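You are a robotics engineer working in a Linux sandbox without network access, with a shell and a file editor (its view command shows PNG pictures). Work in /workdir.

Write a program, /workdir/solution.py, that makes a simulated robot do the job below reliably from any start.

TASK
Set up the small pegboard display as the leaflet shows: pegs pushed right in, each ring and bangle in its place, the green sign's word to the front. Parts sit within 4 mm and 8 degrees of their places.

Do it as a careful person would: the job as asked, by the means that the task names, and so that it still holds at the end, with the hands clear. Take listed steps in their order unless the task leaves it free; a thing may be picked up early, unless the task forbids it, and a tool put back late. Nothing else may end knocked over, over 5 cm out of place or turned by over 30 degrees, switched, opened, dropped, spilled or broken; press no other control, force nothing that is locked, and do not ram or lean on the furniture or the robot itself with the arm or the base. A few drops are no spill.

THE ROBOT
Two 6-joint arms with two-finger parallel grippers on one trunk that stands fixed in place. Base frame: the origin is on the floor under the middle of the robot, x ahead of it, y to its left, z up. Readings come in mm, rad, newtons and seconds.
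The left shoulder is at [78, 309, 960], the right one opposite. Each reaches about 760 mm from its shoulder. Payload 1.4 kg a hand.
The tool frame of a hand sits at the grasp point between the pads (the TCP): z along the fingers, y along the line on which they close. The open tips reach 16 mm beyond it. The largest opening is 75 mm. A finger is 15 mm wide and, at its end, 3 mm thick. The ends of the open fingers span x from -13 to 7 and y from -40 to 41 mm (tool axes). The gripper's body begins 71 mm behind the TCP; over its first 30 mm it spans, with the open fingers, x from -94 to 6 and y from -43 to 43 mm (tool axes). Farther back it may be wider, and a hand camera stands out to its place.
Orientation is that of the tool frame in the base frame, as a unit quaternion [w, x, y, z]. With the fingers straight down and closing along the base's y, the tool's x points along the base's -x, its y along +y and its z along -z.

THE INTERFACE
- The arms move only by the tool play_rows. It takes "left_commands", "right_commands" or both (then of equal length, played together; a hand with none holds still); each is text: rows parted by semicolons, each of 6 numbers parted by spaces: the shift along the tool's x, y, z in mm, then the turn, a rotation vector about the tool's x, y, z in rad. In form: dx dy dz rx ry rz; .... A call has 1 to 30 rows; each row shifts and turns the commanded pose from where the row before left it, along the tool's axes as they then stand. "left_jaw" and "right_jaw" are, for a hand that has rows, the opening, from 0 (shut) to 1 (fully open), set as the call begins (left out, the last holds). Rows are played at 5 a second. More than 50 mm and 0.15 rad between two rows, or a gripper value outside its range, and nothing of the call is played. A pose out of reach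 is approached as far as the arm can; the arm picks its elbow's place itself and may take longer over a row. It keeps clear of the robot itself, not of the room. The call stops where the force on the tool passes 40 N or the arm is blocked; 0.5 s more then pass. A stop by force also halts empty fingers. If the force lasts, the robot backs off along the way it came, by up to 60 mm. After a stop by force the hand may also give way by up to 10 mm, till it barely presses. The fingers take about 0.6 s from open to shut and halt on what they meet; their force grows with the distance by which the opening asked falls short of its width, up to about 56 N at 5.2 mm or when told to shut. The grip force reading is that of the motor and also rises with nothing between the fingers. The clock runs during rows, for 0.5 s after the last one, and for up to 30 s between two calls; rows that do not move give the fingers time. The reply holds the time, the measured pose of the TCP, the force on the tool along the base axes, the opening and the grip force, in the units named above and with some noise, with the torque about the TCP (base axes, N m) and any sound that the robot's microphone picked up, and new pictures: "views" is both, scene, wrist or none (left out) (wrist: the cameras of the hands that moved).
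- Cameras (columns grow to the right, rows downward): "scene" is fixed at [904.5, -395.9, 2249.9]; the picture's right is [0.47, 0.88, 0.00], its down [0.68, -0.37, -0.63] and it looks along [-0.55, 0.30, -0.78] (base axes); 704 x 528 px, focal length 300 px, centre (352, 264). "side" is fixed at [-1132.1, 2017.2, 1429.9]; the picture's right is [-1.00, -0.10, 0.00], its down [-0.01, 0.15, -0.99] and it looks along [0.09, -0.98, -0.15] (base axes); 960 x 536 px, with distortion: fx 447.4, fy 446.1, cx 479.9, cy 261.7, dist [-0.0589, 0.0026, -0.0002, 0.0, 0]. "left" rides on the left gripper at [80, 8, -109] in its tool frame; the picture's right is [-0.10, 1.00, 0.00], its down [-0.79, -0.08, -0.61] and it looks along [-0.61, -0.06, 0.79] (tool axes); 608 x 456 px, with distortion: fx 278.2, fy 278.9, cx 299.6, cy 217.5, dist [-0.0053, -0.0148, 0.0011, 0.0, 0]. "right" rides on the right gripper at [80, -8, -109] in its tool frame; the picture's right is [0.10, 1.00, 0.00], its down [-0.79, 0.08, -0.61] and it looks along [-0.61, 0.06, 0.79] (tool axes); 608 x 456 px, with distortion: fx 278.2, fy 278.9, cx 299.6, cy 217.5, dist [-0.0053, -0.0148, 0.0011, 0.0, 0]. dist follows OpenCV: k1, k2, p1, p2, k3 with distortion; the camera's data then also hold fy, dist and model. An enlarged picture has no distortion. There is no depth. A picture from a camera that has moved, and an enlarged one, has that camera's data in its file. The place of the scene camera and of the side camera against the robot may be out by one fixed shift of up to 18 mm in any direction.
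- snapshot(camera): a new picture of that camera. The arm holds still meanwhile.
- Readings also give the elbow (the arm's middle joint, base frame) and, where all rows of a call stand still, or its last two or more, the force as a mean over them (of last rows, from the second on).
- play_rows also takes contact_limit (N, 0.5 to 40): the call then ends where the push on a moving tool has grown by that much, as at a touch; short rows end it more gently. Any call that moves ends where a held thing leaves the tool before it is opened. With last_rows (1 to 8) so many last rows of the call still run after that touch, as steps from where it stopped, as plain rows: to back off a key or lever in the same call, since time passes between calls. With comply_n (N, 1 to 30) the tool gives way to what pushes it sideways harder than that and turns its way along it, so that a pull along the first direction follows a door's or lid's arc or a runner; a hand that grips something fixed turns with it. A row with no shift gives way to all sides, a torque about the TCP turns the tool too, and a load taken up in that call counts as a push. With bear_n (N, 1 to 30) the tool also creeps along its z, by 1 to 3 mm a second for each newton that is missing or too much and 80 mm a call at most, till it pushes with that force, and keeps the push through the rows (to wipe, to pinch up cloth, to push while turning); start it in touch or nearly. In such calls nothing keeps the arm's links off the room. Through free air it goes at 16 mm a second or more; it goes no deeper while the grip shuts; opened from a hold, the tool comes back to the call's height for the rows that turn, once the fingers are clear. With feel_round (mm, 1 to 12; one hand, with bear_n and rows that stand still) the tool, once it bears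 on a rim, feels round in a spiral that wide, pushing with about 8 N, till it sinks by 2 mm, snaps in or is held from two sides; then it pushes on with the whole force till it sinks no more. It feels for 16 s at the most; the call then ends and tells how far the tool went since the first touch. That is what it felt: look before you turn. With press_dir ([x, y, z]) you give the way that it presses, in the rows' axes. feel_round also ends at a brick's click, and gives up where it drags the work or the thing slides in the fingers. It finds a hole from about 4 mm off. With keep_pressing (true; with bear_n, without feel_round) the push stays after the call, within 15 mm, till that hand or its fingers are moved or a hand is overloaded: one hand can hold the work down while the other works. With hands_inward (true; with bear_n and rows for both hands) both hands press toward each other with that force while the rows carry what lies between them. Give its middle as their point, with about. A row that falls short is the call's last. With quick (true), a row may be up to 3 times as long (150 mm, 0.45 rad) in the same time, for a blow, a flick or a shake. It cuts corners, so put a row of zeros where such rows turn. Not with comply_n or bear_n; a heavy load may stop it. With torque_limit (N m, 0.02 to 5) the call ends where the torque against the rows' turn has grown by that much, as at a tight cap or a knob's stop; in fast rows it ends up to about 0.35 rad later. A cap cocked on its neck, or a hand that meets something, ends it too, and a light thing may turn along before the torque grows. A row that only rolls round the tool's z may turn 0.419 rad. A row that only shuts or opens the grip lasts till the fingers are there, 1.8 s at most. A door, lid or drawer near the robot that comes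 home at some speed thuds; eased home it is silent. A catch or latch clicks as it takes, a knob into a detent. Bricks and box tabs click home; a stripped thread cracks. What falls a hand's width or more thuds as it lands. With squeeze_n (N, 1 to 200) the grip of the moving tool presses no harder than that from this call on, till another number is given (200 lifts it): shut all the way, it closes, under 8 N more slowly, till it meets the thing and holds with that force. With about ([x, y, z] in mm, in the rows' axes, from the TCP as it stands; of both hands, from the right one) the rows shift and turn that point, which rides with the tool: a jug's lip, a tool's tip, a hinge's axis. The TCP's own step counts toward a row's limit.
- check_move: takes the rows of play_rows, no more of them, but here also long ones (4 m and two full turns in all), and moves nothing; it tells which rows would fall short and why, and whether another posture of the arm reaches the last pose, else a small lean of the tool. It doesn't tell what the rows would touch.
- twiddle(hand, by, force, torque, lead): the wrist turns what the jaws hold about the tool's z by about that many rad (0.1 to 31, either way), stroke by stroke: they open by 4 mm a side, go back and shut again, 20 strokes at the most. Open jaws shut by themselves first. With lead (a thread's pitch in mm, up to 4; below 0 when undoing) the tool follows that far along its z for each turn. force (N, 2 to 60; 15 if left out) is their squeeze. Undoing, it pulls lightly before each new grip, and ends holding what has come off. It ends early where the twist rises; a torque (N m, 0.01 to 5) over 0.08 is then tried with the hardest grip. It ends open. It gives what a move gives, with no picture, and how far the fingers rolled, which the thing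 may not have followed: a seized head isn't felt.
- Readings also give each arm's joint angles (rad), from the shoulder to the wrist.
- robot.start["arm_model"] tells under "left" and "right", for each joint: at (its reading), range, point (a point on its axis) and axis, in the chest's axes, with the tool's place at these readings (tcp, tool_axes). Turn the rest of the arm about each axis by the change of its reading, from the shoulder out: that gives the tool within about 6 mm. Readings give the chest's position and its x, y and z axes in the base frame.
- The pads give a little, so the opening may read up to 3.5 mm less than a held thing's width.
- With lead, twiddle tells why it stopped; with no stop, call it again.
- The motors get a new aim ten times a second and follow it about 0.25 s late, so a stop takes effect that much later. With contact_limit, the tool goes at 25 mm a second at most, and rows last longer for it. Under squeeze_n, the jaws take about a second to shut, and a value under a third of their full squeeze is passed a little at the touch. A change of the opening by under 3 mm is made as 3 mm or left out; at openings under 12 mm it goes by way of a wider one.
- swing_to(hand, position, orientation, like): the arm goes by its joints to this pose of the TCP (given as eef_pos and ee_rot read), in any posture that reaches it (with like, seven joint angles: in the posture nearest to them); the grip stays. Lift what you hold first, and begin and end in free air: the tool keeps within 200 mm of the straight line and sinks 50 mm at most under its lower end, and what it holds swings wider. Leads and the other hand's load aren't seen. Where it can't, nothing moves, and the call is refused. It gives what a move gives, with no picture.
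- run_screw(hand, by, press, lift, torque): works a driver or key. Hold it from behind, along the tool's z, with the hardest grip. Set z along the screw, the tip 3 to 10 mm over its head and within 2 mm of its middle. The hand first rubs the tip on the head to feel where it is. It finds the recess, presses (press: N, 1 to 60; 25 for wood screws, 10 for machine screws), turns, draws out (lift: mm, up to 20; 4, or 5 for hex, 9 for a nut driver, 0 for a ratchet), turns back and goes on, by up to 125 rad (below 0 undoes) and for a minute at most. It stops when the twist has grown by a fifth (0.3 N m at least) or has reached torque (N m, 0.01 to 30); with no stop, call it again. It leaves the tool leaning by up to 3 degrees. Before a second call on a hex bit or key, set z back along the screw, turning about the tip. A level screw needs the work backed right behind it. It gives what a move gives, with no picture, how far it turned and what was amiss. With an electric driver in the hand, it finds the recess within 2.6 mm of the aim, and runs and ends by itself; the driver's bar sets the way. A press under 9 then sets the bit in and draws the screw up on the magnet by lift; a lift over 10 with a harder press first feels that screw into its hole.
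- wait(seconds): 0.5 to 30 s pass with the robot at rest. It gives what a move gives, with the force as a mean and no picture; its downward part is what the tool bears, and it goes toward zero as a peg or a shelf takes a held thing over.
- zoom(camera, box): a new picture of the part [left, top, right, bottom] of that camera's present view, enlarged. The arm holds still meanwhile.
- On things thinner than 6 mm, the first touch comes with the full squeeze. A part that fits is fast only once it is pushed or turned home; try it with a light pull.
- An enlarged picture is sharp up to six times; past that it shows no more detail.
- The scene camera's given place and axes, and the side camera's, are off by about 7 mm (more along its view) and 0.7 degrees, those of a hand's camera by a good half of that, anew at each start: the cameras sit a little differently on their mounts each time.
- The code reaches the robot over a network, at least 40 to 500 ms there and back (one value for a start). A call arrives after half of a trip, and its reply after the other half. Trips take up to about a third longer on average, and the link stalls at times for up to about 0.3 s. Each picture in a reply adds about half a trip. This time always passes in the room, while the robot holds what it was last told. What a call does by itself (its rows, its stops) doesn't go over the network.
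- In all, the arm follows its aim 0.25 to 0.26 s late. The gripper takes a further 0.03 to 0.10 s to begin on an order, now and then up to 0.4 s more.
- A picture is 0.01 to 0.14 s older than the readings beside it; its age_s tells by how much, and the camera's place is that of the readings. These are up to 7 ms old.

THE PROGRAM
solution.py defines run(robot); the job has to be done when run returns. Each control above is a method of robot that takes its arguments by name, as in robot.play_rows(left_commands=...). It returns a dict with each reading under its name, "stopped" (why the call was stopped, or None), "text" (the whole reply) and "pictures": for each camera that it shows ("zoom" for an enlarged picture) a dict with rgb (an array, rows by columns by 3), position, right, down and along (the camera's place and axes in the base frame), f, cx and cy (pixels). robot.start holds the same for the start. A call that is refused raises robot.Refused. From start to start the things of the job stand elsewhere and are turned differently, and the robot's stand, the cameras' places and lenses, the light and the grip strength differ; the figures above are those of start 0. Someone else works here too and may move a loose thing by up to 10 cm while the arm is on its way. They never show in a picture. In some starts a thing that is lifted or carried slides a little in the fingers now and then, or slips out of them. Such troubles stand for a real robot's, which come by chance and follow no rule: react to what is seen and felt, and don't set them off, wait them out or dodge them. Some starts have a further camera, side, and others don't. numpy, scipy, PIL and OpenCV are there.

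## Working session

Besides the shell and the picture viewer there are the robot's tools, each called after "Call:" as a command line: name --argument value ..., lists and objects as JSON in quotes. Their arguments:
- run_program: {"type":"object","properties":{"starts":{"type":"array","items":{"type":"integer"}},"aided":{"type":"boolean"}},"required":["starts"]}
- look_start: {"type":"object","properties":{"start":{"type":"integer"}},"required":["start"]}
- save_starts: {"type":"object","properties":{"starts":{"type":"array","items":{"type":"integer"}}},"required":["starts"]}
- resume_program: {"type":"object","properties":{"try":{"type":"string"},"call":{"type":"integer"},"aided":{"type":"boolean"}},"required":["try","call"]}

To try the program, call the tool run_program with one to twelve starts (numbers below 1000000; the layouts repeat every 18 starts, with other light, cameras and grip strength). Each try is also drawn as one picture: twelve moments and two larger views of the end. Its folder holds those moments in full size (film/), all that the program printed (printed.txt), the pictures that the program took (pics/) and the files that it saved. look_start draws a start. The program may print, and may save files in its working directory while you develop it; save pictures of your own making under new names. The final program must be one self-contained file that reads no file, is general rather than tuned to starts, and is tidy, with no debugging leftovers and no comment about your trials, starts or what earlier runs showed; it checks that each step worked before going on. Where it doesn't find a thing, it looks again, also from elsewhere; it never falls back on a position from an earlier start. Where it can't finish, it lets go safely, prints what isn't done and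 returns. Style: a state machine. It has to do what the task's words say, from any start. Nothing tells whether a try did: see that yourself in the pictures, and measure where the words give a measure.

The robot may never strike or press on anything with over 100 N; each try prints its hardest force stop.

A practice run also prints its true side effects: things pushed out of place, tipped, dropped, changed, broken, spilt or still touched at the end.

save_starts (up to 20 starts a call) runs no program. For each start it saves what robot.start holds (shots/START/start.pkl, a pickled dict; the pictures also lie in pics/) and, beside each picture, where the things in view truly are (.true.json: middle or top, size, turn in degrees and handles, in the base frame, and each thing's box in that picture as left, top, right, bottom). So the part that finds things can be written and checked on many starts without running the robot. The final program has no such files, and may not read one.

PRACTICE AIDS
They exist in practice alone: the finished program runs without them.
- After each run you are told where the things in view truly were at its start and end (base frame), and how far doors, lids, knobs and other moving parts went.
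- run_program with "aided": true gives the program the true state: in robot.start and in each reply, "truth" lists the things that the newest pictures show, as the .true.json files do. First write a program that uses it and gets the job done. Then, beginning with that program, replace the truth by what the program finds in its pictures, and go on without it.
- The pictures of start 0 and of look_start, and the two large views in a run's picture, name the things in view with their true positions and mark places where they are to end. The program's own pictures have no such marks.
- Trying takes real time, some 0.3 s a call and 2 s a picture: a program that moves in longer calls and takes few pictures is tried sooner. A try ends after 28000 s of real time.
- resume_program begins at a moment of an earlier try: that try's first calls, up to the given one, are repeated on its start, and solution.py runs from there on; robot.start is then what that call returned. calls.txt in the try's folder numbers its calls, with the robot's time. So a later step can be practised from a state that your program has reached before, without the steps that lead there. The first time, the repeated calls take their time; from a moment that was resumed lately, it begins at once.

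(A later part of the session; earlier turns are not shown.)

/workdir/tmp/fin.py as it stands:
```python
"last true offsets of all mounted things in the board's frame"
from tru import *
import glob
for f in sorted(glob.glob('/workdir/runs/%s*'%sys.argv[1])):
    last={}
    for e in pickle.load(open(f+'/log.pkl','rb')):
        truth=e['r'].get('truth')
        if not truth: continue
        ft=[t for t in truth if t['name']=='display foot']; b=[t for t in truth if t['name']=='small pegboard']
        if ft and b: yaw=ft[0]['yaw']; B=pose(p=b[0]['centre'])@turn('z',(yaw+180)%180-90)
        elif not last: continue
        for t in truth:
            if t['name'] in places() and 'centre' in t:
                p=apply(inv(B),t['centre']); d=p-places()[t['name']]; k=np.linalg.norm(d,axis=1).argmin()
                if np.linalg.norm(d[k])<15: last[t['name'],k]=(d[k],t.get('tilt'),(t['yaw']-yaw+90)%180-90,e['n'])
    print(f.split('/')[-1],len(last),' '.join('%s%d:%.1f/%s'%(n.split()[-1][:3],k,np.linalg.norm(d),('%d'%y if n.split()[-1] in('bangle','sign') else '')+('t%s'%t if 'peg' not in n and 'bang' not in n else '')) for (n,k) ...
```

```bash
cd /workdir; export OMP_NUM_THREADS=1 OPENBLAS_NUM_THREADS=1; python tmp/fin.py 071; python tmp/fin2.py 071; cat tmp/show.sh; cat tmp/tru.py | head -30; cat dev/dbg.py
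```

```text
071_start129 11 peg0:2.6/ peg1:2.5/ peg2:2.2/ peg3:2.2/ peg4:2.2/ peg5:2.7/ con0:5.0/t4 con1:3.6/t4 she0:3.0/t4 rin0:5.6/t6 rin1:4.7/t6
071_start130 14 peg0:2.8/ peg1:2.7/ peg2:1.6/ peg3:2.1/ peg4:2.0/ peg5:1.6/ ban0:1.8/-3 ban1:2.6/-20 ban3:2.3/15 con0:3.0/t4 con1:5.4/t4 she0:3.3/t4 rin0:3.7/t4 rin1:5.4/t3
071_start131 7 peg0:3.0/ peg1:2.7/ peg2:2.1/ peg3:1.6/ peg4:1.9/ peg5:2.8/ she0:2.7/t3
071_start132 15 peg0:2.6/ peg1:2.7/ peg2:1.8/ peg3:3.3/ peg4:2.6/ peg5:2.9/ ban0:2.0/15 ban1:2.2/16 ban2:2.3/15 ban3:2.0/3 con0:3.2/t4 con1:3.5/t4 she0:3.2/t4 rin0:4.1/t4 rin1:4.0/t5
071_start133 11 peg0:4.3/ peg1:2.9/ peg2:1.9/ peg3:2.2/ peg4:2.1/ peg5:2.3/ con0:10.0/t4 con1:5.5/t4 she0:4.1/t3 rin0:9.7/t15 rin1:15.0/t4
071_start134 15 peg0:1.8/ peg1:2.8/ peg2:1.8/ peg3:1.9/ peg4:2.0/ peg5:2.5/ ban0:2.9/0 ban1:2.5/-2 ban2:1.9/4 ban3:2.6/2 con0:3.7/t3 con1:5.3/t3 she0:2.0/t3 rin0:4.5/t8 rin1:5.3/t2
071_start129 1 [-0.5 -0.  -3. ] [-3.6 -0.4 -3.5] [-2.1 -1.6 -2.5] [-4.4  0.1 -3.5] [-3.4 -1.9 -2.5]
071_start130 1 [-0.2  1.4 -3. ] [-1.2  1.2 -2.5] [-3.3  2.5 -3.5] [-2.1  1.6 -2.5] [-3.3  2.5 -3.5]
071_start132 1 [-0.1 -1.  -3. ] [-2.   0.6 -2.5] [-2.1 -1.4 -2.5] [-3.2  0.  -2.5] [-3.  -1.  -2.5]
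071_start133 1 [-2.7  0.7 -3. ] [-8.   1.   3.5] [-3.1 -0.6  4.5] [-8.   1.  -3.5] [-3.4 -1.6 -3.5]
071_start134 1 [-0.2 -0.1 -2. ] [-1.9 -2.  -2.5] [-4.3  1.6 -2.5] [-2.4 -2.8 -2.5] [-4.3  1.6 -2.5]
('display peg', np.int64(0)) 5 [-1.2  0.  -2.3] [1.1 0.6 0.4]
('display peg', np.int64(1)) 5 [-0.6 -0.1 -2.5] [0.6 0.8 0. ]
('display peg', np.int64(2)) 5 [-0.8  0.1 -1.5] [0.5 0.7 0. ]
('display peg', np.int64(3)) 5 [-1.5 -0.1 -1.7] [0.4 0.7 0.4]
('display peg', np.int64(4)) 5 [-1.5  0.3 -1.5] [0.3 0.5 0. ]
('display peg', np.int64(5)) 5 [-1.6  0.7 -1.5] [0.8 0.2 0. ]
('foot', 0) 5 [  -6.6   -0.  -107. ] [0.6 0.8 0. ]
('resin bangle', np.int64(0)) 3 [-1.1 -0.5 -1.5] [0.4 1.2 0. ]
('resin bangle', np.int64(1)) 3 [-0.5  0.6 -1.5] [0.8 1.6 0. ]
('resin bangle', np.int64(2)) 2 [-1.4 -0.2 -1.5] [0.4 0.4 0. ]
('resin bangle', np.int64(3)) 3 [-0.6 -0.4 -1.5] [0.6 1.5 0. ]
('ring cone', np.int64(0)) 5 [-3.3  0.1 -1.5] [2.5 1.2 2.5]
('ring cone', np.int64(1)) 5 [-3.   0.1 -1.3] [0.9 1.6 2.9]
('ring shelf', np.int64(0)) 5 [-0.7  0.2 -2.8] [1.  0.8 0.4]
('wide band ring', np.int64(0)) 5 [-4.  -0.  -2.9] [2.1 1.5 0.5]
('wide band ring', np.int64(1)) 5 [-3.5 -0.1 -2.9] [0.4 1.8 0.5]
{'display peg': array([[-30.5,  90. , -52.5],
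       [-30.5,   0. , -52.5],
       [-30.5, -90. ,  -7.5],
       [-30.5,  90. ,  82.5],
       [-30.5,   0. ,  82.5],
       [-30.5, -90. ,  82.5]]), 'ring shelf': array([[-35.5,  45. , -44. ]]), 'ring cone': array([[-35.5,  81. , -15.5],
       [-35.5,   9. , -15.5]]), 'wide band ring': array([[-35.5,  81. ,  -5.5],
       [-35.5,   9. ,  -5.5]]), 'resin bangle': array([[-35.5,  90. ,  57.5],
       [-35.5,   0. ,  57.5],
       [-35.5, -90. ,  57.5],
       [-35.5, -90. , -32.5]]), 'header sign': array([[  0. ,   0. , 125.8]])}
#!/bin/bash
# condensed log: show.sh RUN [from call]
awk -v c=${2:-0} -F'[][]' '$2>=c' /workdir/runs/$1/log.txt | grep -v "CARRY\|CHOOSE\|  grip\|  by " | sed 's/  */ /g; s/ sight//' | cut -c1-150
"true offsets of all mounted things in the board's frame"
import sys,pickle; sys.path.insert(0,'/workdir/dev')
from job import *
np.set_printoptions(precision=1,suppress=True,linewidth=200)
def places():
    d={'display peg':[peg_place(h) for h in PEG_HOLES],'ring shelf':[SHELF_PLACE],'ring cone':[SHELF_PLACE@r for r in RECESSES],
       'wide band ring':[SHELF_PLACE@r@RING_PLACE for r in RECESSES],'resin bangle':[bangle_place(c) for c in BANGLE_HOLES],'header sign':[SIGN_PLACE]}
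    return {k:np.array([T[:3,3] for T in v]) for k,v in d.items()}
def offsets(truth):
    f=[t for t in truth if t['name']=='display foot']; b=[t for t in truth if t['name']=='small pegboard']
    if not f or not b: return []
    B=pose(p=b[0]['centre'])@turn('z',(f[0]['yaw']+180)%180-90)
    out=[]
    for t in truth:
        if t['name'] in places() and 'centre' in t:
            p=apply(inv(B),t['centre']); d=p-places()[t['name']]; k=np.linalg.norm(d,axis=1).argmin()
            if np.linalg.norm(d[k])<15: out.append((t['name'],k,d[k]))
    return out
if __name__=='__main__':
    for e in pickle.load(open('/workdir/runs/%s/log.pkl'%sys.argv[1],'rb')):
        if e['r'].get('truth') and int(sys.argv[3])<=e['n']<=int(sys.argv[4]):
            o=[x for x in offsets(e['r']['truth']) if sys.argv[2] in x[0]]
            if o: print(e['n'],*['%d%s'%(k,d) for _,k,d in o])
"development only: logs, marks and resumes"
import os; os.environ["OMP_NUM_THREADS"]=os.environ["OPENBLAS_NUM_THREADS"]="1"
import sys,os,time,pickle,traceback,json,glob; sys.path.insert(0,'/workdir/tmp')
import core,see,find,plan,act,job
from job import *
from rec import Rec
cv2.setNumThreads(1)
G=type('G',(),dict(E=None,robot=None,job=None,t0=time.time(),pic=0,stop=None,fits=[]))
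SAVE_SIGHTS=True
NAME={'foot':'display foot','board':'small pegboard','shelf':'ring shelf','peg':'display peg','cone':'ring cone','ring':'wide band ring','bangle':'resin bangle','sign':'header sign'}
def _lost(s,thing,text='the %s is not where it was'): Trouble.__init__(s,text%getattr(thing,'kind','?')); s.thing=thing
Lost.__init__=_lost
def P(*a):
    with open('log.txt','a') as f: print('[%d]'%G.robot.n,*a,file=f)
def truth_of(thing,T=None):
    T=thing.pose if T is None else T
    c=[t for t in (G.robot.truth or []) if t['name']==NAME[thing.family] and 'centre' in t]
    if not c or G.E is None: return None
    p=apply(G.E,T[:3,3]); t=min(c,key=lambda t:np.linalg.norm(p-t['centre']))
    return t,p-t['centre']
def align(bench):
    src=[];dst=[]; G.E=np.eye(4)
    f=truth_of(bench.foot)
    if f is None: G.E=None; return
    G.E=pose(p=-f[1])
    for it in range(3):
        src=[];dst=[]
        for th in bench.things:
            r=truth_of(th)
            if r is not None and np.linalg.norm(r[1])<(16,6,3)[it] and th.kind!='board': src.append(th.pose[:3,3]); dst.append(r[0]['centre'])
        if len(src)<3: return
        src=np.array(src);dst=np.array(dst); a=src-src.mean(0); b=dst-dst.mean(0)
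        R=turn('z',np.degrees(np.arctan2((a[:,0]*b[:,1]-a[:,1]*b[:,0]).sum(),(a[:,:2]*b[:,:2]).sum())))
        G.E=pose(p=dst.mean(0)*[1,1,0])@R@pose(p=-src.mean(0)*[1,1,0])
    P('aligned',len(src),np.abs(apply(G.E,src)-dst).max(0))
_fit=see.careful_fit
def fit_(*a,**k):
    f=_fit(*a,**k); G.fits=G.fits[-8:]+[(f,a[:8])]; return f
act.careful_fit=fit_
_sight=act.sight
def sight_(bench,thing,views,*a,**k):
    T0=thing.pose; G.fits=[]; ok=_sight(bench,thing,views,*a,**k); f,args=min(G.fits,key=lambda x:np.abs(x[0].pose-thing.pose).sum()); r=truth_of(thing,f.pose); v=views[-1]
    fr=thing.holder.pose if thing.holder else np.eye(4)
    d=fr[:3,:3].T@(f.pose[:3,3]-T0[:3,3]); w=np.degrees(fr[:3,:3].T@log(f.pose[:3,:3]@T0[:3,:3].T))
    P('  sight',thing.kind,'held' if thing.holder else '','' if ok else 'FAILED','sup %.2f/%.2f n %d'%(f.support,f.edges,f.seen),'d',d.round(1),w.round(1),'' if r is None else 'err %s'%r[1].round(1))
    if not hasattr(v,'im'): v.im=v.rgb[...,::-1].copy(); v.no=G.robot.n
    p,px,n,b=outline(args[0],f.pose,v,args[6] if len(args)>6 else ())
    for u in px: cv2.circle(v.im,(int(u[0]*8),int(u[1]*8)),8,(0,0,255) if thing.holder else (0,255,0),-1,cv2.LINE_AA,3)
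    cv2.imwrite('s%04d.jpg'%v.no,v.im)
    if SAVE_SIGHTS:
        import copy,types
        w=copy.copy(v); w.arm=types.SimpleNamespace(grey=v.arm.grey,name=v.arm.name); w.blurs={}; del w.im
        w.rgb=cv2.imencode('.png',v.rgb,[cv2.IMWRITE_PNG_COMPRESSION,1])[1]; w.open=cv2.imencode('.png',v.open)[1]
        os.makedirs('sights',exist_ok=True)
        pickle.dump(dict(view=w,kind=thing.kind,args=args[:3]+(None,)+args[4:],pose=f.pose,held=bool(thing.holder),truth=r and r[0],E=G.E),open('sights/%d_%s.pkl'%(v.no,thing.kind),'wb'))
    return ok
act.sight=job.sight=sight_
_sunk=act.sunk
def sunk_(peg,view,place):
    r=_sunk(peg,view,place); P('  sunk %.1f'%r,apply(inv(place),apply(peg.pose,(0,0,38.8)))-[0,0,21.5],'tilt',np.degrees(inv(place)[:2,:3]@peg.pose[:3,2]).round(1)); return r
act.sunk=sunk_
_settle=Arm.settle
def settle_(s,*a,**k):
    n=G.robot.n; r=_settle(s,*a,**k); P('  settle %.2f in %d'%(r,G.robot.n-n)); return r
Arm.settle=settle_
_take=Arm.take
def take_(s,r):
    x=[l for l in r['text'].split('\n') if l.strip() and not l.startswith(('clock','left_','right_','chest','head','truth')) and 'joints allow' not in l]
    if r['stopped'] or x: P('  !',s.name,r['stopped'],' '.join(x)[:300])
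    return _take(s,r)
Arm.take=take_
_grip=Arm.grip
def grip_(s,gap,*a,**k):
    _grip(s,gap,*a,**k)
    if gap==0: P('  grip',s.name,s.gap)
Arm.grip=grip_
def ALL(t): return GRIPS[t.family]+RIGHTING.get(t.family,[])
def statics(j): return (j.bench.clutter+[a.postures for a in j.arms]) if j.bench else []
def mark(j,state):
    if j.bench is None: return
    st=statics(j)
    if not os.path.exists('static.pkl'): pickle.dump((st,G.robot.start),open('static.pkl','wb'))
    class Pk(pickle.Pickler):
        def persistent_id(s,o):
            if o is G.robot: return 'robot'
            for k,x in enumerate(st):
                if o is x: return k
    for a in j.arms: a.reply=None
    os.makedirs('marks',exist_ok=True)
    f='marks/%d.pkl'%G.robot.n
    if not os.path.exists(f): Pk(open(f,'wb')).dump((j,state,G.E))
def unmark(folder,call,robot=None):
    st,start=pickle.load(open(folder+'/static.pkl','rb'))
    class U(pickle.Unpickler):
        def persistent_load(s,o): return robot if o=='robot' else st[o]
    j,state,E=U(open('%s/marks/%d.pkl'%(folder,call),'rb')).load()
    same=lambda t,g:next((h for h in ALL(t) if g is not None and np.allclose(h.pose,g.pose) and h.places==g.places),g)
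    for t in j.bench.things: t.shape=KINDS[t.kind][0]; t.grip=same(t,t.grip); t.visited=getattr(t,'visited',[])
    if j.meeting and j.step and j.meeting[1]: j.meeting[1]=same(j.step.thing,j.meeting[1])
    j.visits=getattr(j,'visits',Counter())
    return j,state,E,start
_enter=Job.enter
def enter_(j,state):
    mark(j,state); t=time.process_time()
    if G.stop and G.stop(j,state): return None
    P(state.name,j.step.thing.kind if j.step else '','%.0fs'%(time.time()-G.t0))
    n=_enter(j,state)
    if n is State.RECOVER: P('  TROUBLE',j.trouble,[f.name for f in traceback.extract_tb(j.trouble.__traceback__)][1:]); j.trouble.__traceback__=None
    if state is State.SURVEY and j.bench: align(j.bench); P('foot',spot_of(j.bench.foot.pose))
    th=j.step.thing if j.step else None
    if state is State.INSPECT: P('  inspect',' '.join('%s %.1f/%.0f'%(s.thing.kind,*s.misfit()) for s in j.steps if s.placed))
    if state is State.PICK and th.holder: P('  by',th.holder.name,ALL(th).index(th.grip))
    if state is State.CHECK: P('  misfit %.1f mm %.1f deg'%j.step.misfit(),(inv(j.step.host.pose)@th.pose-j.step.local)[:3,3])
    if state is State.SLIDE: P('  foot',spot_of(j.bench.foot.pose),'goal',j.course[-1])
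    return n
Job.enter=enter_
def begin(robot,stop=None):
    G.robot=Rec(robot); G.stop=stop; G.job=Job(G.robot)
    try: G.job.run()
    finally: G.robot.save()
def resume(robot,folder,call,stop=None,before=None):
    G.robot=Rec(robot); G.stop=stop
    G.job,state,G.E,G.robot.start=unmark('/workdir/runs/'+folder,call,G.robot); G.robot.n=call
    if before: state=before(G.job) or state
    try: G.job.run(state)
    finally: G.robot.save()
```

```bash
cd /workdir; sed -n 300,390p dev/job.py; cat dev/act.py
```

```text
        for lead in self.arms[::side_of(bench.foot.pose) if self.slides else 1]:
            if self.corners is None:
                self.corners = foot_plan(bench, lead, 0.6 + 0.2 * self.slides)
        if self.corners is None:
            raise Trouble("there is no place for the foot at which the arms reach all of the display")
        while self.corners and np.all(np.abs(spot_gap(here, self.corners[0])) < np.array([5, 7, 2]) * (1 + self.slides / 10)):
            self.corners.pop(0)
        self.course = [here]
        for corner in self.corners:
            self.course += list(sweep(self.course[-1], corner)[1:])
        blocked = in_the_way(bench, rim_gaps([self.course[2:]]), 8)[1] if len(self.course) > 2 else {}
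        F, keep_out = standing(self.course[-1]), [Box(S, FOOT.half + 10) for S in standing(self.course[::-2])]
        for step in sorted(self.steps[1:], key=lambda s: (not blocked.get(s.thing, False), -s.thing.shape.half.max())):
            if blocked.get(step.thing) or (step.picks < 2 and taking(bench, self.arms, F, step.thing) > SHUT_IN):
                if Transfer(bench, self.arms, step.thing, None, ease=0.5).can_take():
                    self.step, self.aside = step, keep_out
                    return State.PICK
        self.prepared = not self.corners
        return State.CHOOSE if self.prepared else State.SLIDE

    def slide(self):
        bench, foot = self.bench, self.bench.foot
        self.slides += 1
        arm, grip, n = stroke(bench, self.arms, self.course)
        corners, self.corners = self.corners, None
        if arm is None or self.slides > 3 * PATIENCE:
            raise Trouble("no hand can slide the foot")
        if self.approach(arm, foot, grip, lambda: Station(foot.pose, [0 * UP]), 0):
            arm.grip(0)
            if holds(arm, grip):
                drag(arm, foot, grip, self.course[:n])
            unload(arm)
            arm.grip(grip.opening)
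            self.exits[arm] = [moved(arm.pose, d) for d in ABOVE]
            self.withdraw(arm)
            if not track(bench, foot, [picture(arm)]):
                raise Lost(foot)
            if np.all(np.abs(spot_gap(spot_of(foot.pose), self.course[n - 1])) < (15, 15, 8)):
                passed = [any(np.allclose(spot_gap(c, spot), 0) for spot in self.course[:n]) for c in corners[:-1]]
                self.corners = corners[sum(passed):]
        return State.PREPARE

    def choose(self):
        if not self.prepared:
            return State.PREPARE
        self.step, self.aside = next((s for s in self.steps if not s.done), None), None
        if self.step is not None and self.step.placed:
            return State.CHECK
        # Once the bangles hang, the parts under them are out of reach.
        if not self.inspected and (self.step is None or self.step.thing is self.bench.all("bangle")[0]):
            return State.INSPECT
        if self.step is None:
            return State.FINISH
        thing, *riders = self.bench.riders(self.step.thing)
        if riders and thing is self.bench.board:
            return State.FINISH
        if riders:
            self.step, self.aside = self.step_of(riders[-1]), []
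        return State.CARRY if self.step.thing.holder else State.PICK

    def pick(self):
        bench, thing, plan = self.bench, self.step.thing, self.transfer(min(self.troubles[self.step] / 2, 1))
        self.step.picks += 1
        thing.visited.append(thing.pose[:3, 3])
        cost, arm, grip, like = plan.pick() if self.aside is None else (np.inf, None, None, None)
        if arm is None:
            cost, arm, grip, like = plan.by_rest(self.aside).pick()
        if arm is None:
            raise Lost(thing, "no hand can take the %s")
        if not self.approach(arm, thing, grip, lambda: source(bench, thing)[0], like):
            return State.PICK
        station = source(bench, thing)[0]
        arm.grip(0, grip.squeeze)
        if not holds(arm, grip):
            arm.grip(grip.opening)
            raise Lost(thing)
        attach(bench, thing, station.poses[like], arm, grip)
        self.step.placed = self.step.done = False
        self.exits[arm] = [moved(arm.pose, d) for d in station.way]
        self.withdraw(arm)
        return State.CARRY

    def carry(self):
        """Measures how the thing sits in the hand and decides how it gets on from there."""
        thing, plan = self.step.thing, self.transfer(min(0.7 + self.troubles[self.step] / 4, 1.2))
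        arm = thing.holder
        self.inspect_hand(thing)
        state = self.aside is None and self.prepared and self.way_on(plan)
        if not state and thing is self.bench.board:
            self.prepared, self.corners, self.troubles[self.step] = False, None, self.troubles[self.step] + 1
            self.stand_by(arm)
from plan import *
#BEGIN


# ---------------------------------------------------------------- looking

# How freely a mounted thing may shift (mm) along and turn (degrees) about the display's axes.
PLAY = {"board": (3, 3, 1, 0.3, 1.5, 1), "peg": (4, 0.3, 0.3, 0.1, 1.2, 0.8), "shelf": (3, 0.7, 0.7, 0.5, 2, 1),
        "cone": (2, 2, 0.7, 2, 2, 0.1), "ring": (0.7, 0.7, 2.5, 4, 4, 0.1), "bangle": (4, 1, 0.7, 0.1, 3, 5),
        "sign": (0.7, 4, 1.5, 1.5, 2, 0.5)}
# The same for things that are held, in the tool's axes.
HELD_PLAY = {"peg": (1.2, 0.6, 1.2, 2.5, 5, 0.1), "bangle": (2, 0.8, 2, 4, 2.5, 1.5), "cone": (1.2, 0.6, 1.2, 0.6, 0.8, 0.6)}


class Lost(Trouble):
    """A thing is not where it was thought to be."""

    def __init__(self, thing, text="the %s is not where it was"):
        super().__init__(text % thing.kind)
        self.thing = thing


def around(thing, margin):
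    return apply(thing.pose, CORNERS * (thing.shape.half + margin))


def picture(arm, points=None):
    """A picture from the hand at rest, enlarged round some points if they are given."""
    arm.rest(2)
    if points is not None:
        wide = View(arm, arm.robot.start["pictures"][arm.name])
        pixels = np.clip(wide.project(points), 0, wide.size)
        half = np.clip(np.max(np.ptp(pixels, axis=0) / wide.size), 1 / 6, 1) * wide.size / 2
        middle = np.clip((pixels.min(0) + pixels.max(0)) / 2, half, wide.size - half)
        if half[0] < 0.42 * wide.size[0]:
            box = [int(v) for v in np.r_[middle - half, middle + half]]
            return View(arm, arm.robot.zoom(camera=arm.name, box=box)["pictures"]["zoom"])
    return View(arm, arm.robot.snapshot(camera=arm.name)["pictures"][arm.name])


def looseness(bench, thing, viewer, reach):
    """How freely a thing may shift (mm) and turn (degrees) along and about the axes of a frame, and that frame."""
    if thing.holder:
        play = HELD_PLAY.get(thing.family, (2, 0.8, 2, 1.5, 2.5, 1.5))
        return play if thing.holder is viewer else (2, 2, 2, 1.5, 1.5, 1.5), thing.holder.pose @ shift(z=8)
    if thing.carrier is None:
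        return resting_play(thing.kind, thing.pose, reach)
    pivot = apply(thing.pose, {"board": (0, 0, -105), "peg": (0, 0, 28)}.get(thing.family, (0, 0, 0)))
    scale = max(reach / 9, 1) ** np.array([1, 1, 0, 0, 0, 1]) if thing is bench.board else 1
    return np.multiply(PLAY[thing.family], scale), pose(bench.foot.pose[:3, :3], pivot)


def sight(bench, thing, views, reach=6.0):
    """Refits a thing where it is thought to be; tells whether the pictures bear it out, or None if it is hidden."""
    ringed = thing.kind == "cone" and len(bench.riders(thing)) > 1
    T, screens = thing.pose, bench.screens(*bench.riders(thing) if ringed else [thing], size=0)
    play, frame = looseness(bench, thing, views[0].arm, reach)

    def variants(best):
        """Other poses to start from: a held thing may have swivelled or slid between the pads, long things also fit
        fairly well when slid along, a cone may stand on the rim of its recess, and holes are found only from close by."""
        S, slips, poor = best.pose, [], best.merit < (0.55 if ringed else 0.88 if thing.kind == "shelf" else 0.7)
        if thing.holder and (thing.kind == "peg" or poor):
            slips = [turn("y", a) for a in (-16, -8, 8, 16)]
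            if poor:
                slips += [turn("y", a) for a in (-32, -24, 24, 32)] + [shift(-6), shift(6), shift(z=6), shift(z=12)]
                slips += [turn("x", a) for a in (-4, 4) if thing.kind == "peg"]
            slips = [frame @ slip @ inv(frame) @ T for slip in slips]
        if thing.kind == "peg":
            return slips + [S @ shift(z=z) for z in (-5, 5)]
        if thing.kind == "cone" and thing.carrier is bench.shelf:
            return [T @ shift(z=-22) @ turn(axis, a) @ shift(z=24) for axis in "xy" for a in (-9, 9)]
        if thing.carrier is bench.foot:
            ticks = 7 * np.arange(-(reach // 7), reach // 7 + 1)
            return [T @ shift(x, y) for x in ticks for y in ticks]
        slides = (-30, -20, -10, 10, 20, 30) if thing.carrier is None else (-6, 6) * (thing.kind == "sign")
        return slips + [S @ shift(y=y) for y in slides if thing.shape.half[1] > 60]

    # Between the fingers the glossy cone shows hardly any colour.
    colour = None if ringed or (thing.kind == "cone" and thing.holder) else thing.colour
    found = careful_fit(RINGED if ringed else thing.shape, colour, T, views, play, reach, screens, frame, variants)
    away = np.linalg.norm(found.pose[:3, 3] - T[:3, 3])
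    if found.seen < 24:
        return None
    if found.merit < 0.48 + np.clip(0.03 * (away - 3), 0, 0.2):
        return False
    if thing.holder is views[0].arm and thing.kind != "peg":
        # A part that is half hidden is measured worse than it was in free air.
        thing.seen = max(thing.seen, found.seen)
        if found.seen < 0.8 * thing.seen and away < 4:
            return True
    if thing.carrier is bench.foot:
        bench.foot.put(standing(spot_of(found.pose @ inv(SEAT))))
    thing.put(found.pose, thing.carrier)
    return True


def track(bench, thing, views, reach=6.0):
    """Sights a thing, and widens the search as long as the pictures speak against it."""
    shows = sight(bench, thing, views, reach)
    if shows is False and reach < (20 if thing.shape.half.max() > 100 else 12):
        return track(bench, thing, views, reach + min(reach, 8) + 2)
    return shows


def relocate(bench, thing, views, area):
    """Searches an area of the bench for a thing that has been moved or has fallen; tells whether it was found."""
    others = [t.pose[:3, 3] for t in bench.things if t is not thing and t.kind == thing.kind]
    screens, best, T = bench.screens(*bench.riders(thing)), 0.55, None
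    for way in range(len(KINDS[thing.kind][2])):
        for found in find(thing.kind, views, area, len(others) + 1, screens, way=way):
            if all(np.linalg.norm(found.pose[:3, 3] - p) > 15 for p in others):
                fits = [refine(thing.kind, found.pose, [view], screens, 3.0) for view in views]
                support = sum(f.support * f.seen for f in fits) / (sum(f.seen for f in fits) + 15)
                if support > best:
                    best, T = support, found.pose
    if T is None:
        return False
    if thing.kind == "sign":
        T = faced(T, views, screens)
    if thing.carrier is bench.foot:
        T = max(T @ thing.likes(), key=lambda S: S[:3, 0] @ thing.pose[:3, 0])
        bench.foot.put(standing(spot_of(T @ inv(SEAT))))
    thing.put(T, bench.foot if thing.carrier is bench.foot else None)
    return True


def vantage(arm, point, direction, distance, solids, screens):
    """A posture from which the hand's camera sees a point from about a direction and a distance."""
    random = np.random.default_rng(2)
    n = 4000
    back = unit(unit(np.array(direction, float)) + random.normal(0, 0.3, (n, 3)))
    away = distance * random.uniform(0.8, 1.4, n)
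    across = unit(np.cross(back, random.normal(0, 1, (n, 3))))
    cameras = np.tile(np.eye(4), (n, 1, 1))
    cameras[:, :3] = np.stack([across, np.cross(-back, across), -back, point + away[:, None] * back], -1)
    q = arm.solve(cameras @ turn("x", -20) @ inv(arm.mount))
    cost = np.sum((back - unit(np.array(direction, float))) ** 2, 1) * 8 + np.log(away / distance) ** 2 * 6 + 0.1 * np.abs(q[:, 5])
    order = np.array([k for k in np.argsort(cost) if arm.room(q[k]) > 0.08][:300], int)
    if len(order):
        order = order[(arm.clearance(q[order], solids) > 24) & (arm.apart(q[order]) > 40)]
    for k in order:
        if not hidden(cameras[k, :3, 3], point[None], screens)[0]:
            return q[k]
    return None


# ---------------------------------------------------------------- handling

FRICTION = 0.42
WEIGHTS = {"foot": 7.5, "board": 5.7, "shelf": 0.65, "sign": 0.9, "bangle": 0.2}


def holds(arm, grip):
    return grip.width - 4.5 < arm.gap < grip.width + 3


def attach(bench, thing, T, arm, grip):
    """Notes that an arm has taken a thing which lay at T; the pads have centred it."""
    local = inv(arm.pose) @ T
    local[1, 3] -= apply(local, grip.pose[:3, 3])[1]
    thing.put(arm.pose @ local, arm)
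    thing.grip, thing.seen = grip, 0
    thing.tried[arm, grip] += 1
    bear(bench, thing)


def bear(bench, thing):
    """Has the arm allow for the bulk and the weight of what it holds."""
    arm = thing.holder
    arm.load = np.vstack([rider.balls(inv(arm.pose) @ rider.pose) for rider in bench.riders(thing)])
    arm.forces = {"weight": (thing.local[:3, 3], WEIGHTS.get(thing.family, 0.1) * UP)}


def unload(arm):
    arm.load, arm.forces = np.zeros((0, 4)), {}


def move(arm, goal, step=15.0, **options):
    """Moves straight to a pose; a stop on the way is a trouble."""
    if not arm.line(goal, step, **options) or arm.short_of(goal):
        raise Trouble("the %s arm was held up" % arm.name)


def yield_to(arm, goal, step=4.0):
    """Aims at a pose without leading the joints, so that what the hand touches can guide it."""
    if not arm.send(arm.spaced([arm.aim(arm.to_read(arm.solve(goal)))], step)):
        raise Trouble("the %s arm was stopped" % arm.name)


def close_in(arm, goal, by, tolerance=1.2):
    """Brings the fingers exactly to a pose, coming from a shift of some millimetres."""
    move(arm, moved(goal, by), 10.0)
    arm.settle(goal, (0, 0, 10), tolerance, 25.0)


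def tilted(thing, place, vertex, shift_by, about_x, about_y):
    """The tool pose with the held thing near its place, tilted about one of its vertices."""
    return place @ pose(p=np.add(vertex, shift_by)) @ turn("x", about_x) @ turn("y", about_y) @ pose(p=-vertex) @ inv(thing.local)


def seat_board(arm, board, place):
    """Puts one corner of the tilted board into the slot, against its corner, and then rights the board."""
    vertex = np.array([-9, 130 * arm.sign, -117.5])
    tip, weight = apply(board.local, vertex), arm.forces["weight"]

    def at(x, y, depth, about_x, about_y):
        return tilted(board, place, vertex, (x, y * arm.sign, 28 - depth), -about_x * arm.sign, -about_y)

    move(arm, at(4, -5, -8, 3, 10))
    arm.settle(at(4, -5, -8, 3, 10), tip, 1.5, 100)
    move(arm, at(4, -5, 8, 3, 10), 3.0, learn=0)
    arm.forces["press"] = (tip, place[:3, :3] @ [-1.5, 1.5 * arm.sign, -1.5])
    for step in ((8, 3, 10), (9, 3, 7), (11, 3, 4), (13, 3, 2), (14, 3, 0), (15, 2, 0), (17, 1, 0), (22, 0, 0), (30, 0, 0)):
        yield_to(arm, at(0, 0, *step))
    arm.forces = {"weight": weight}
    yield_to(arm, at(0, 0, 40, 0, 0))
    arm.forces = {"press": (np.zeros(3), -12 * UP)}
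    arm.rest()


def rock_down(arm, board, height):
    """Rocks a board that binds in its slot, so that its weight takes it down by the height that is left."""
    arm.forces = {}
    wiggle(arm, np.zeros(3), arm.pose, moved(arm.pose, -(height + 2) * UP), board.pose[:3, :2].T, 4.0)
    arm.rest(2)


def seat_sign(arm, sign, place):
    """Lays the front lip of the tilted sign against the board's face and then rights the sign."""
    side = np.sign(inv(sign.local)[1, 3] - 100 * inv(sign.local)[1, 2] + 1e-6)
    vertex = np.array([-9.8, 70 * side, -22.3])
    tip = apply(sign.local, vertex)

    def at(x, depth, about_x, about_y):
        return tilted(sign, place, vertex, (x, 0, 14 - depth), -about_x * side, -about_y)

    move(arm, at(-5, -4, 2, 13))
    arm.settle(at(-5, -4, 2, 13), tip, 0.8, 70)
    for step in ((-5, 5.5, 2, 13), (3.5, 6, 2, 13), (3.5, 6.5, 2, 7), (3, 7.5, 2, 2), (3, 8, 2, 0), (2, 9, 1, 0),
                 (1.5, 11, 0, 0), (0.8, 13, 0, 0)):
        move(arm, at(*step), 3.0, learn=0)


def give(bench, peg):
    """How far the board may lean back at the height of a peg before it stands firm."""
    return 2.0 + 0.03 * (peg.pose[2, 3] - bench.foot.pose[2, 3])


def sunk(peg, view, place):
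    """How deep a peg is in its hole, told by how much of its thin end shows against the board."""
    near, z = unit(apply(inv(peg.pose), view.eye) * [1, 1, 0]), np.arange(23.5, 38.6, 0.5)
    lines = [apply(peg.pose, 4.9 * near + z[:, None] * UP), apply(peg.pose, 7 * near + (z[:, None] - 22) * UP),
             apply(place, circle(21.5 * UP, *np.eye(3)[:2], 15.0, len(z))[0])]
    end, body, board = tint(view.sample(view.blurred(0.5), np.array(lines))) * [0.3, 1, 1]
    showing = np.linalg.norm(end - np.median(board, 0), axis=1) - np.linalg.norm(end - np.median(body, 0), axis=1)
    return 38.8 - z[np.cumsum(np.r_[0, showing[:-1]]).argmax()]


def wiggle(arm, point, start, end, across, sway, phase=0.0, rows=28):
    """Goes from one pose to another while the wrist sways a point of the tool to all sides in the plane of two axes."""
    n = np.arange(1, rows + 1)
    heading, size = phase + np.pi * n / rows, sway * np.sin(np.pi * n / 3.5)
    path = arm.solve(np.array([moved(end, max(0, 1 - 1.4 * k / rows) * (start - end)[:3, 3]) for k in n]))
    levers = across @ jacobian(arm.base, arm.q, apply(arm.pose, point))[:3, 3:5]
    path[:, 3:5] += np.c_[np.cos(heading), np.sin(heading)] * size[:, None] @ np.linalg.pinv(levers, 0.15).T
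    if not arm.send(arm.lead(path)[0][1::2]):
        raise Trouble("the %s arm was stopped" % arm.name)


def seat_peg(bench, arm, peg, place):
    """Rubs the peg's tip lightly on the hole and works it in; after a miss it backs off and aims anew.

    place() gives the peg's present place. Positions are those of the tip, from the mouth of the hole."""
    def at(position):
        return place() @ pose(p=position - 17.3 * UP) @ inv(peg.local)

    def tip():
        return apply(peg.local, (0, 0, 38.8))

    def look():
        view = picture(arm, apply(peg.pose, CORNERS * [60, 60, 42] + [0, 0, 10]))
        if not holds(arm, peg.grip):
            raise Lost(peg)
        if not track(bench, bench.board, [view]):
            raise Lost(bench.board)
        sight(bench, peg, [view], 4.0)
        return view, apply(inv(place()) @ arm.pose, tip()) - 21.5 * UP

    # One camera tells the distance along its line of sight least well; a touch shows where the face seems to be.
    face, drift = -0.9, np.zeros(3)
    for attempt in range(7):
        move(arm, at(-5 * UP), 6.0, learn=0)
        ray = 21.5 * UP - apply(inv(place()), look()[0].eye)
        mouth = face * ray / ray[2]
        arm.settle(at(mouth - 1.5 * UP), tip(), 0.7, 20.0, tries=7)
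        start, reached, stalls = mouth - drift, 0.0, 0
        arm.forces["press"] = (tip(), 1.0 * place()[:3, 2])
        while stalls < (3 if reached else 1):
            end = start + UP * (min(6.5, 17.5 - reached) if reached else give(bench, peg) / 2)
            wiggle(arm, tip(), at(start), at(end), place()[:3, :2].T, 3.3 + 0.3 * attempt + stalls, 0.9 * (attempt + stalls))
            view, start = look()
            depth = sunk(peg, view, place())
            if min(depth, start[2] + 1.5) > 12:
                return
            stalls, reached = (0, depth) if depth > max(reached + 1, 2.9) else (stalls + 1, reached)
        del arm.forces["press"]
        move(arm, moved(arm.pose, -(reached + 4) * place()[:3, 2]), 3.0, learn=0)
        if not reached:
            face = (face + np.clip(start[2], -2.5, 1.5)) / 2
            drift = np.clip(0.5 * drift + 0.3 * (start - mouth), -2, 2) * [1, 1, 0]
    raise Trouble("a peg does not find its hole")


def press_peg(bench, arm, peg, place, extra):
    """Pushes a peg right in with the tips of the shut fingers, which sway so that it does not bind."""
    axis, R, tip = place[:3, 2], arm.pose[:3, :3], np.array([5.0, 0, 16])
    home = pose(R, apply(place, (0, 0, -39)) - 1.5 * UP - R @ tip)
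    clear = moved(home, (min((inv(place) @ peg.pose)[2, 3], 0) - 3.5) * axis)
    move(arm, moved(clear, -7 * axis))
    arm.grip(0, rows=4)
    arm.settle(clear, tip, 1.0, 10.0)
    wiggle(arm, tip, clear, moved(home, (0.6 * give(bench, peg) + extra) * axis), place[:3, :2].T, 1.5, rows=21)


def lower(arm, thing, place, heights=(4.0, 0.0), push=0.0):
    """Brings the held thing down to its place, centring it at each of some heights, and pushes it on (N)."""
    goal, middle = place @ inv(thing.local), thing.local[:3, 3]
    move(arm, moved(goal, (heights[0] + 2) * UP), 6.0)
    for height in heights:
        miss = arm.settle(moved(goal, height * UP), middle, 0.7, 30.0, np.diag([1, 1, 0.6]), 12 if height > 0 else 3)
        if miss > (2.5 + 0.1 * height if height > 0 else 4.0):
            raise Trouble("the %s does not come down to its place" % thing.kind)
    if push:
        arm.forces["press"] = (middle, -push * UP)
        arm.rest(3)


def drag(arm, foot, grip, way):
    """Slides the pinched foot along a way of spots. The arm bears part of its weight and makes up for the friction."""
    soles, ahead, aim = CORNERS[::2] * [50, 135, 17], np.zeros(3), spot_of(foot.pose)
    local = inv(arm.pose) @ foot.pose
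    lift = 3.0 if abs(grip.pose[1, 3]) > 60 else 5.0
    shares = np.maximum(WEIGHTS["foot"] - lift * (1 + soles[:, 1] * grip.pose[1, 3] / 135 ** 2), 0) / 4
    for spot in list(way[4:-2:4]) + [way[-1]] * 3:
        headings = unit(apply(standing(spot), soles) - apply(foot.pose, soles))
        arm.forces = dict(enumerate(zip(apply(local, soles), FRICTION * shares[:, None] * headings)))
        arm.forces["weight"] = (np.array([0, 0, 12.0]), lift * UP)
        path = arm.solve(standing(sweep(aim, spot + ahead)[1:]) @ inv(local))
        if arm.room(path).min() < -0.02 or not arm.follow(path, 6.0, learn=0):
            return
        aim = spot + ahead
        foot.put(standing(spot_of(arm.pose @ local)))
        lag = spot_gap(spot_of(foot.pose), spot)
        if not holds(arm, grip) or np.any(np.abs(lag) > [35, 35, 14]):
            return
        if np.all(spot == way[-1]) and np.all(np.abs(lag) < [3, 4, 1.2]):
            return
        ahead = np.clip(ahead + 0.8 * lag, [-20, -20, -10], [20, 20, 10])
```

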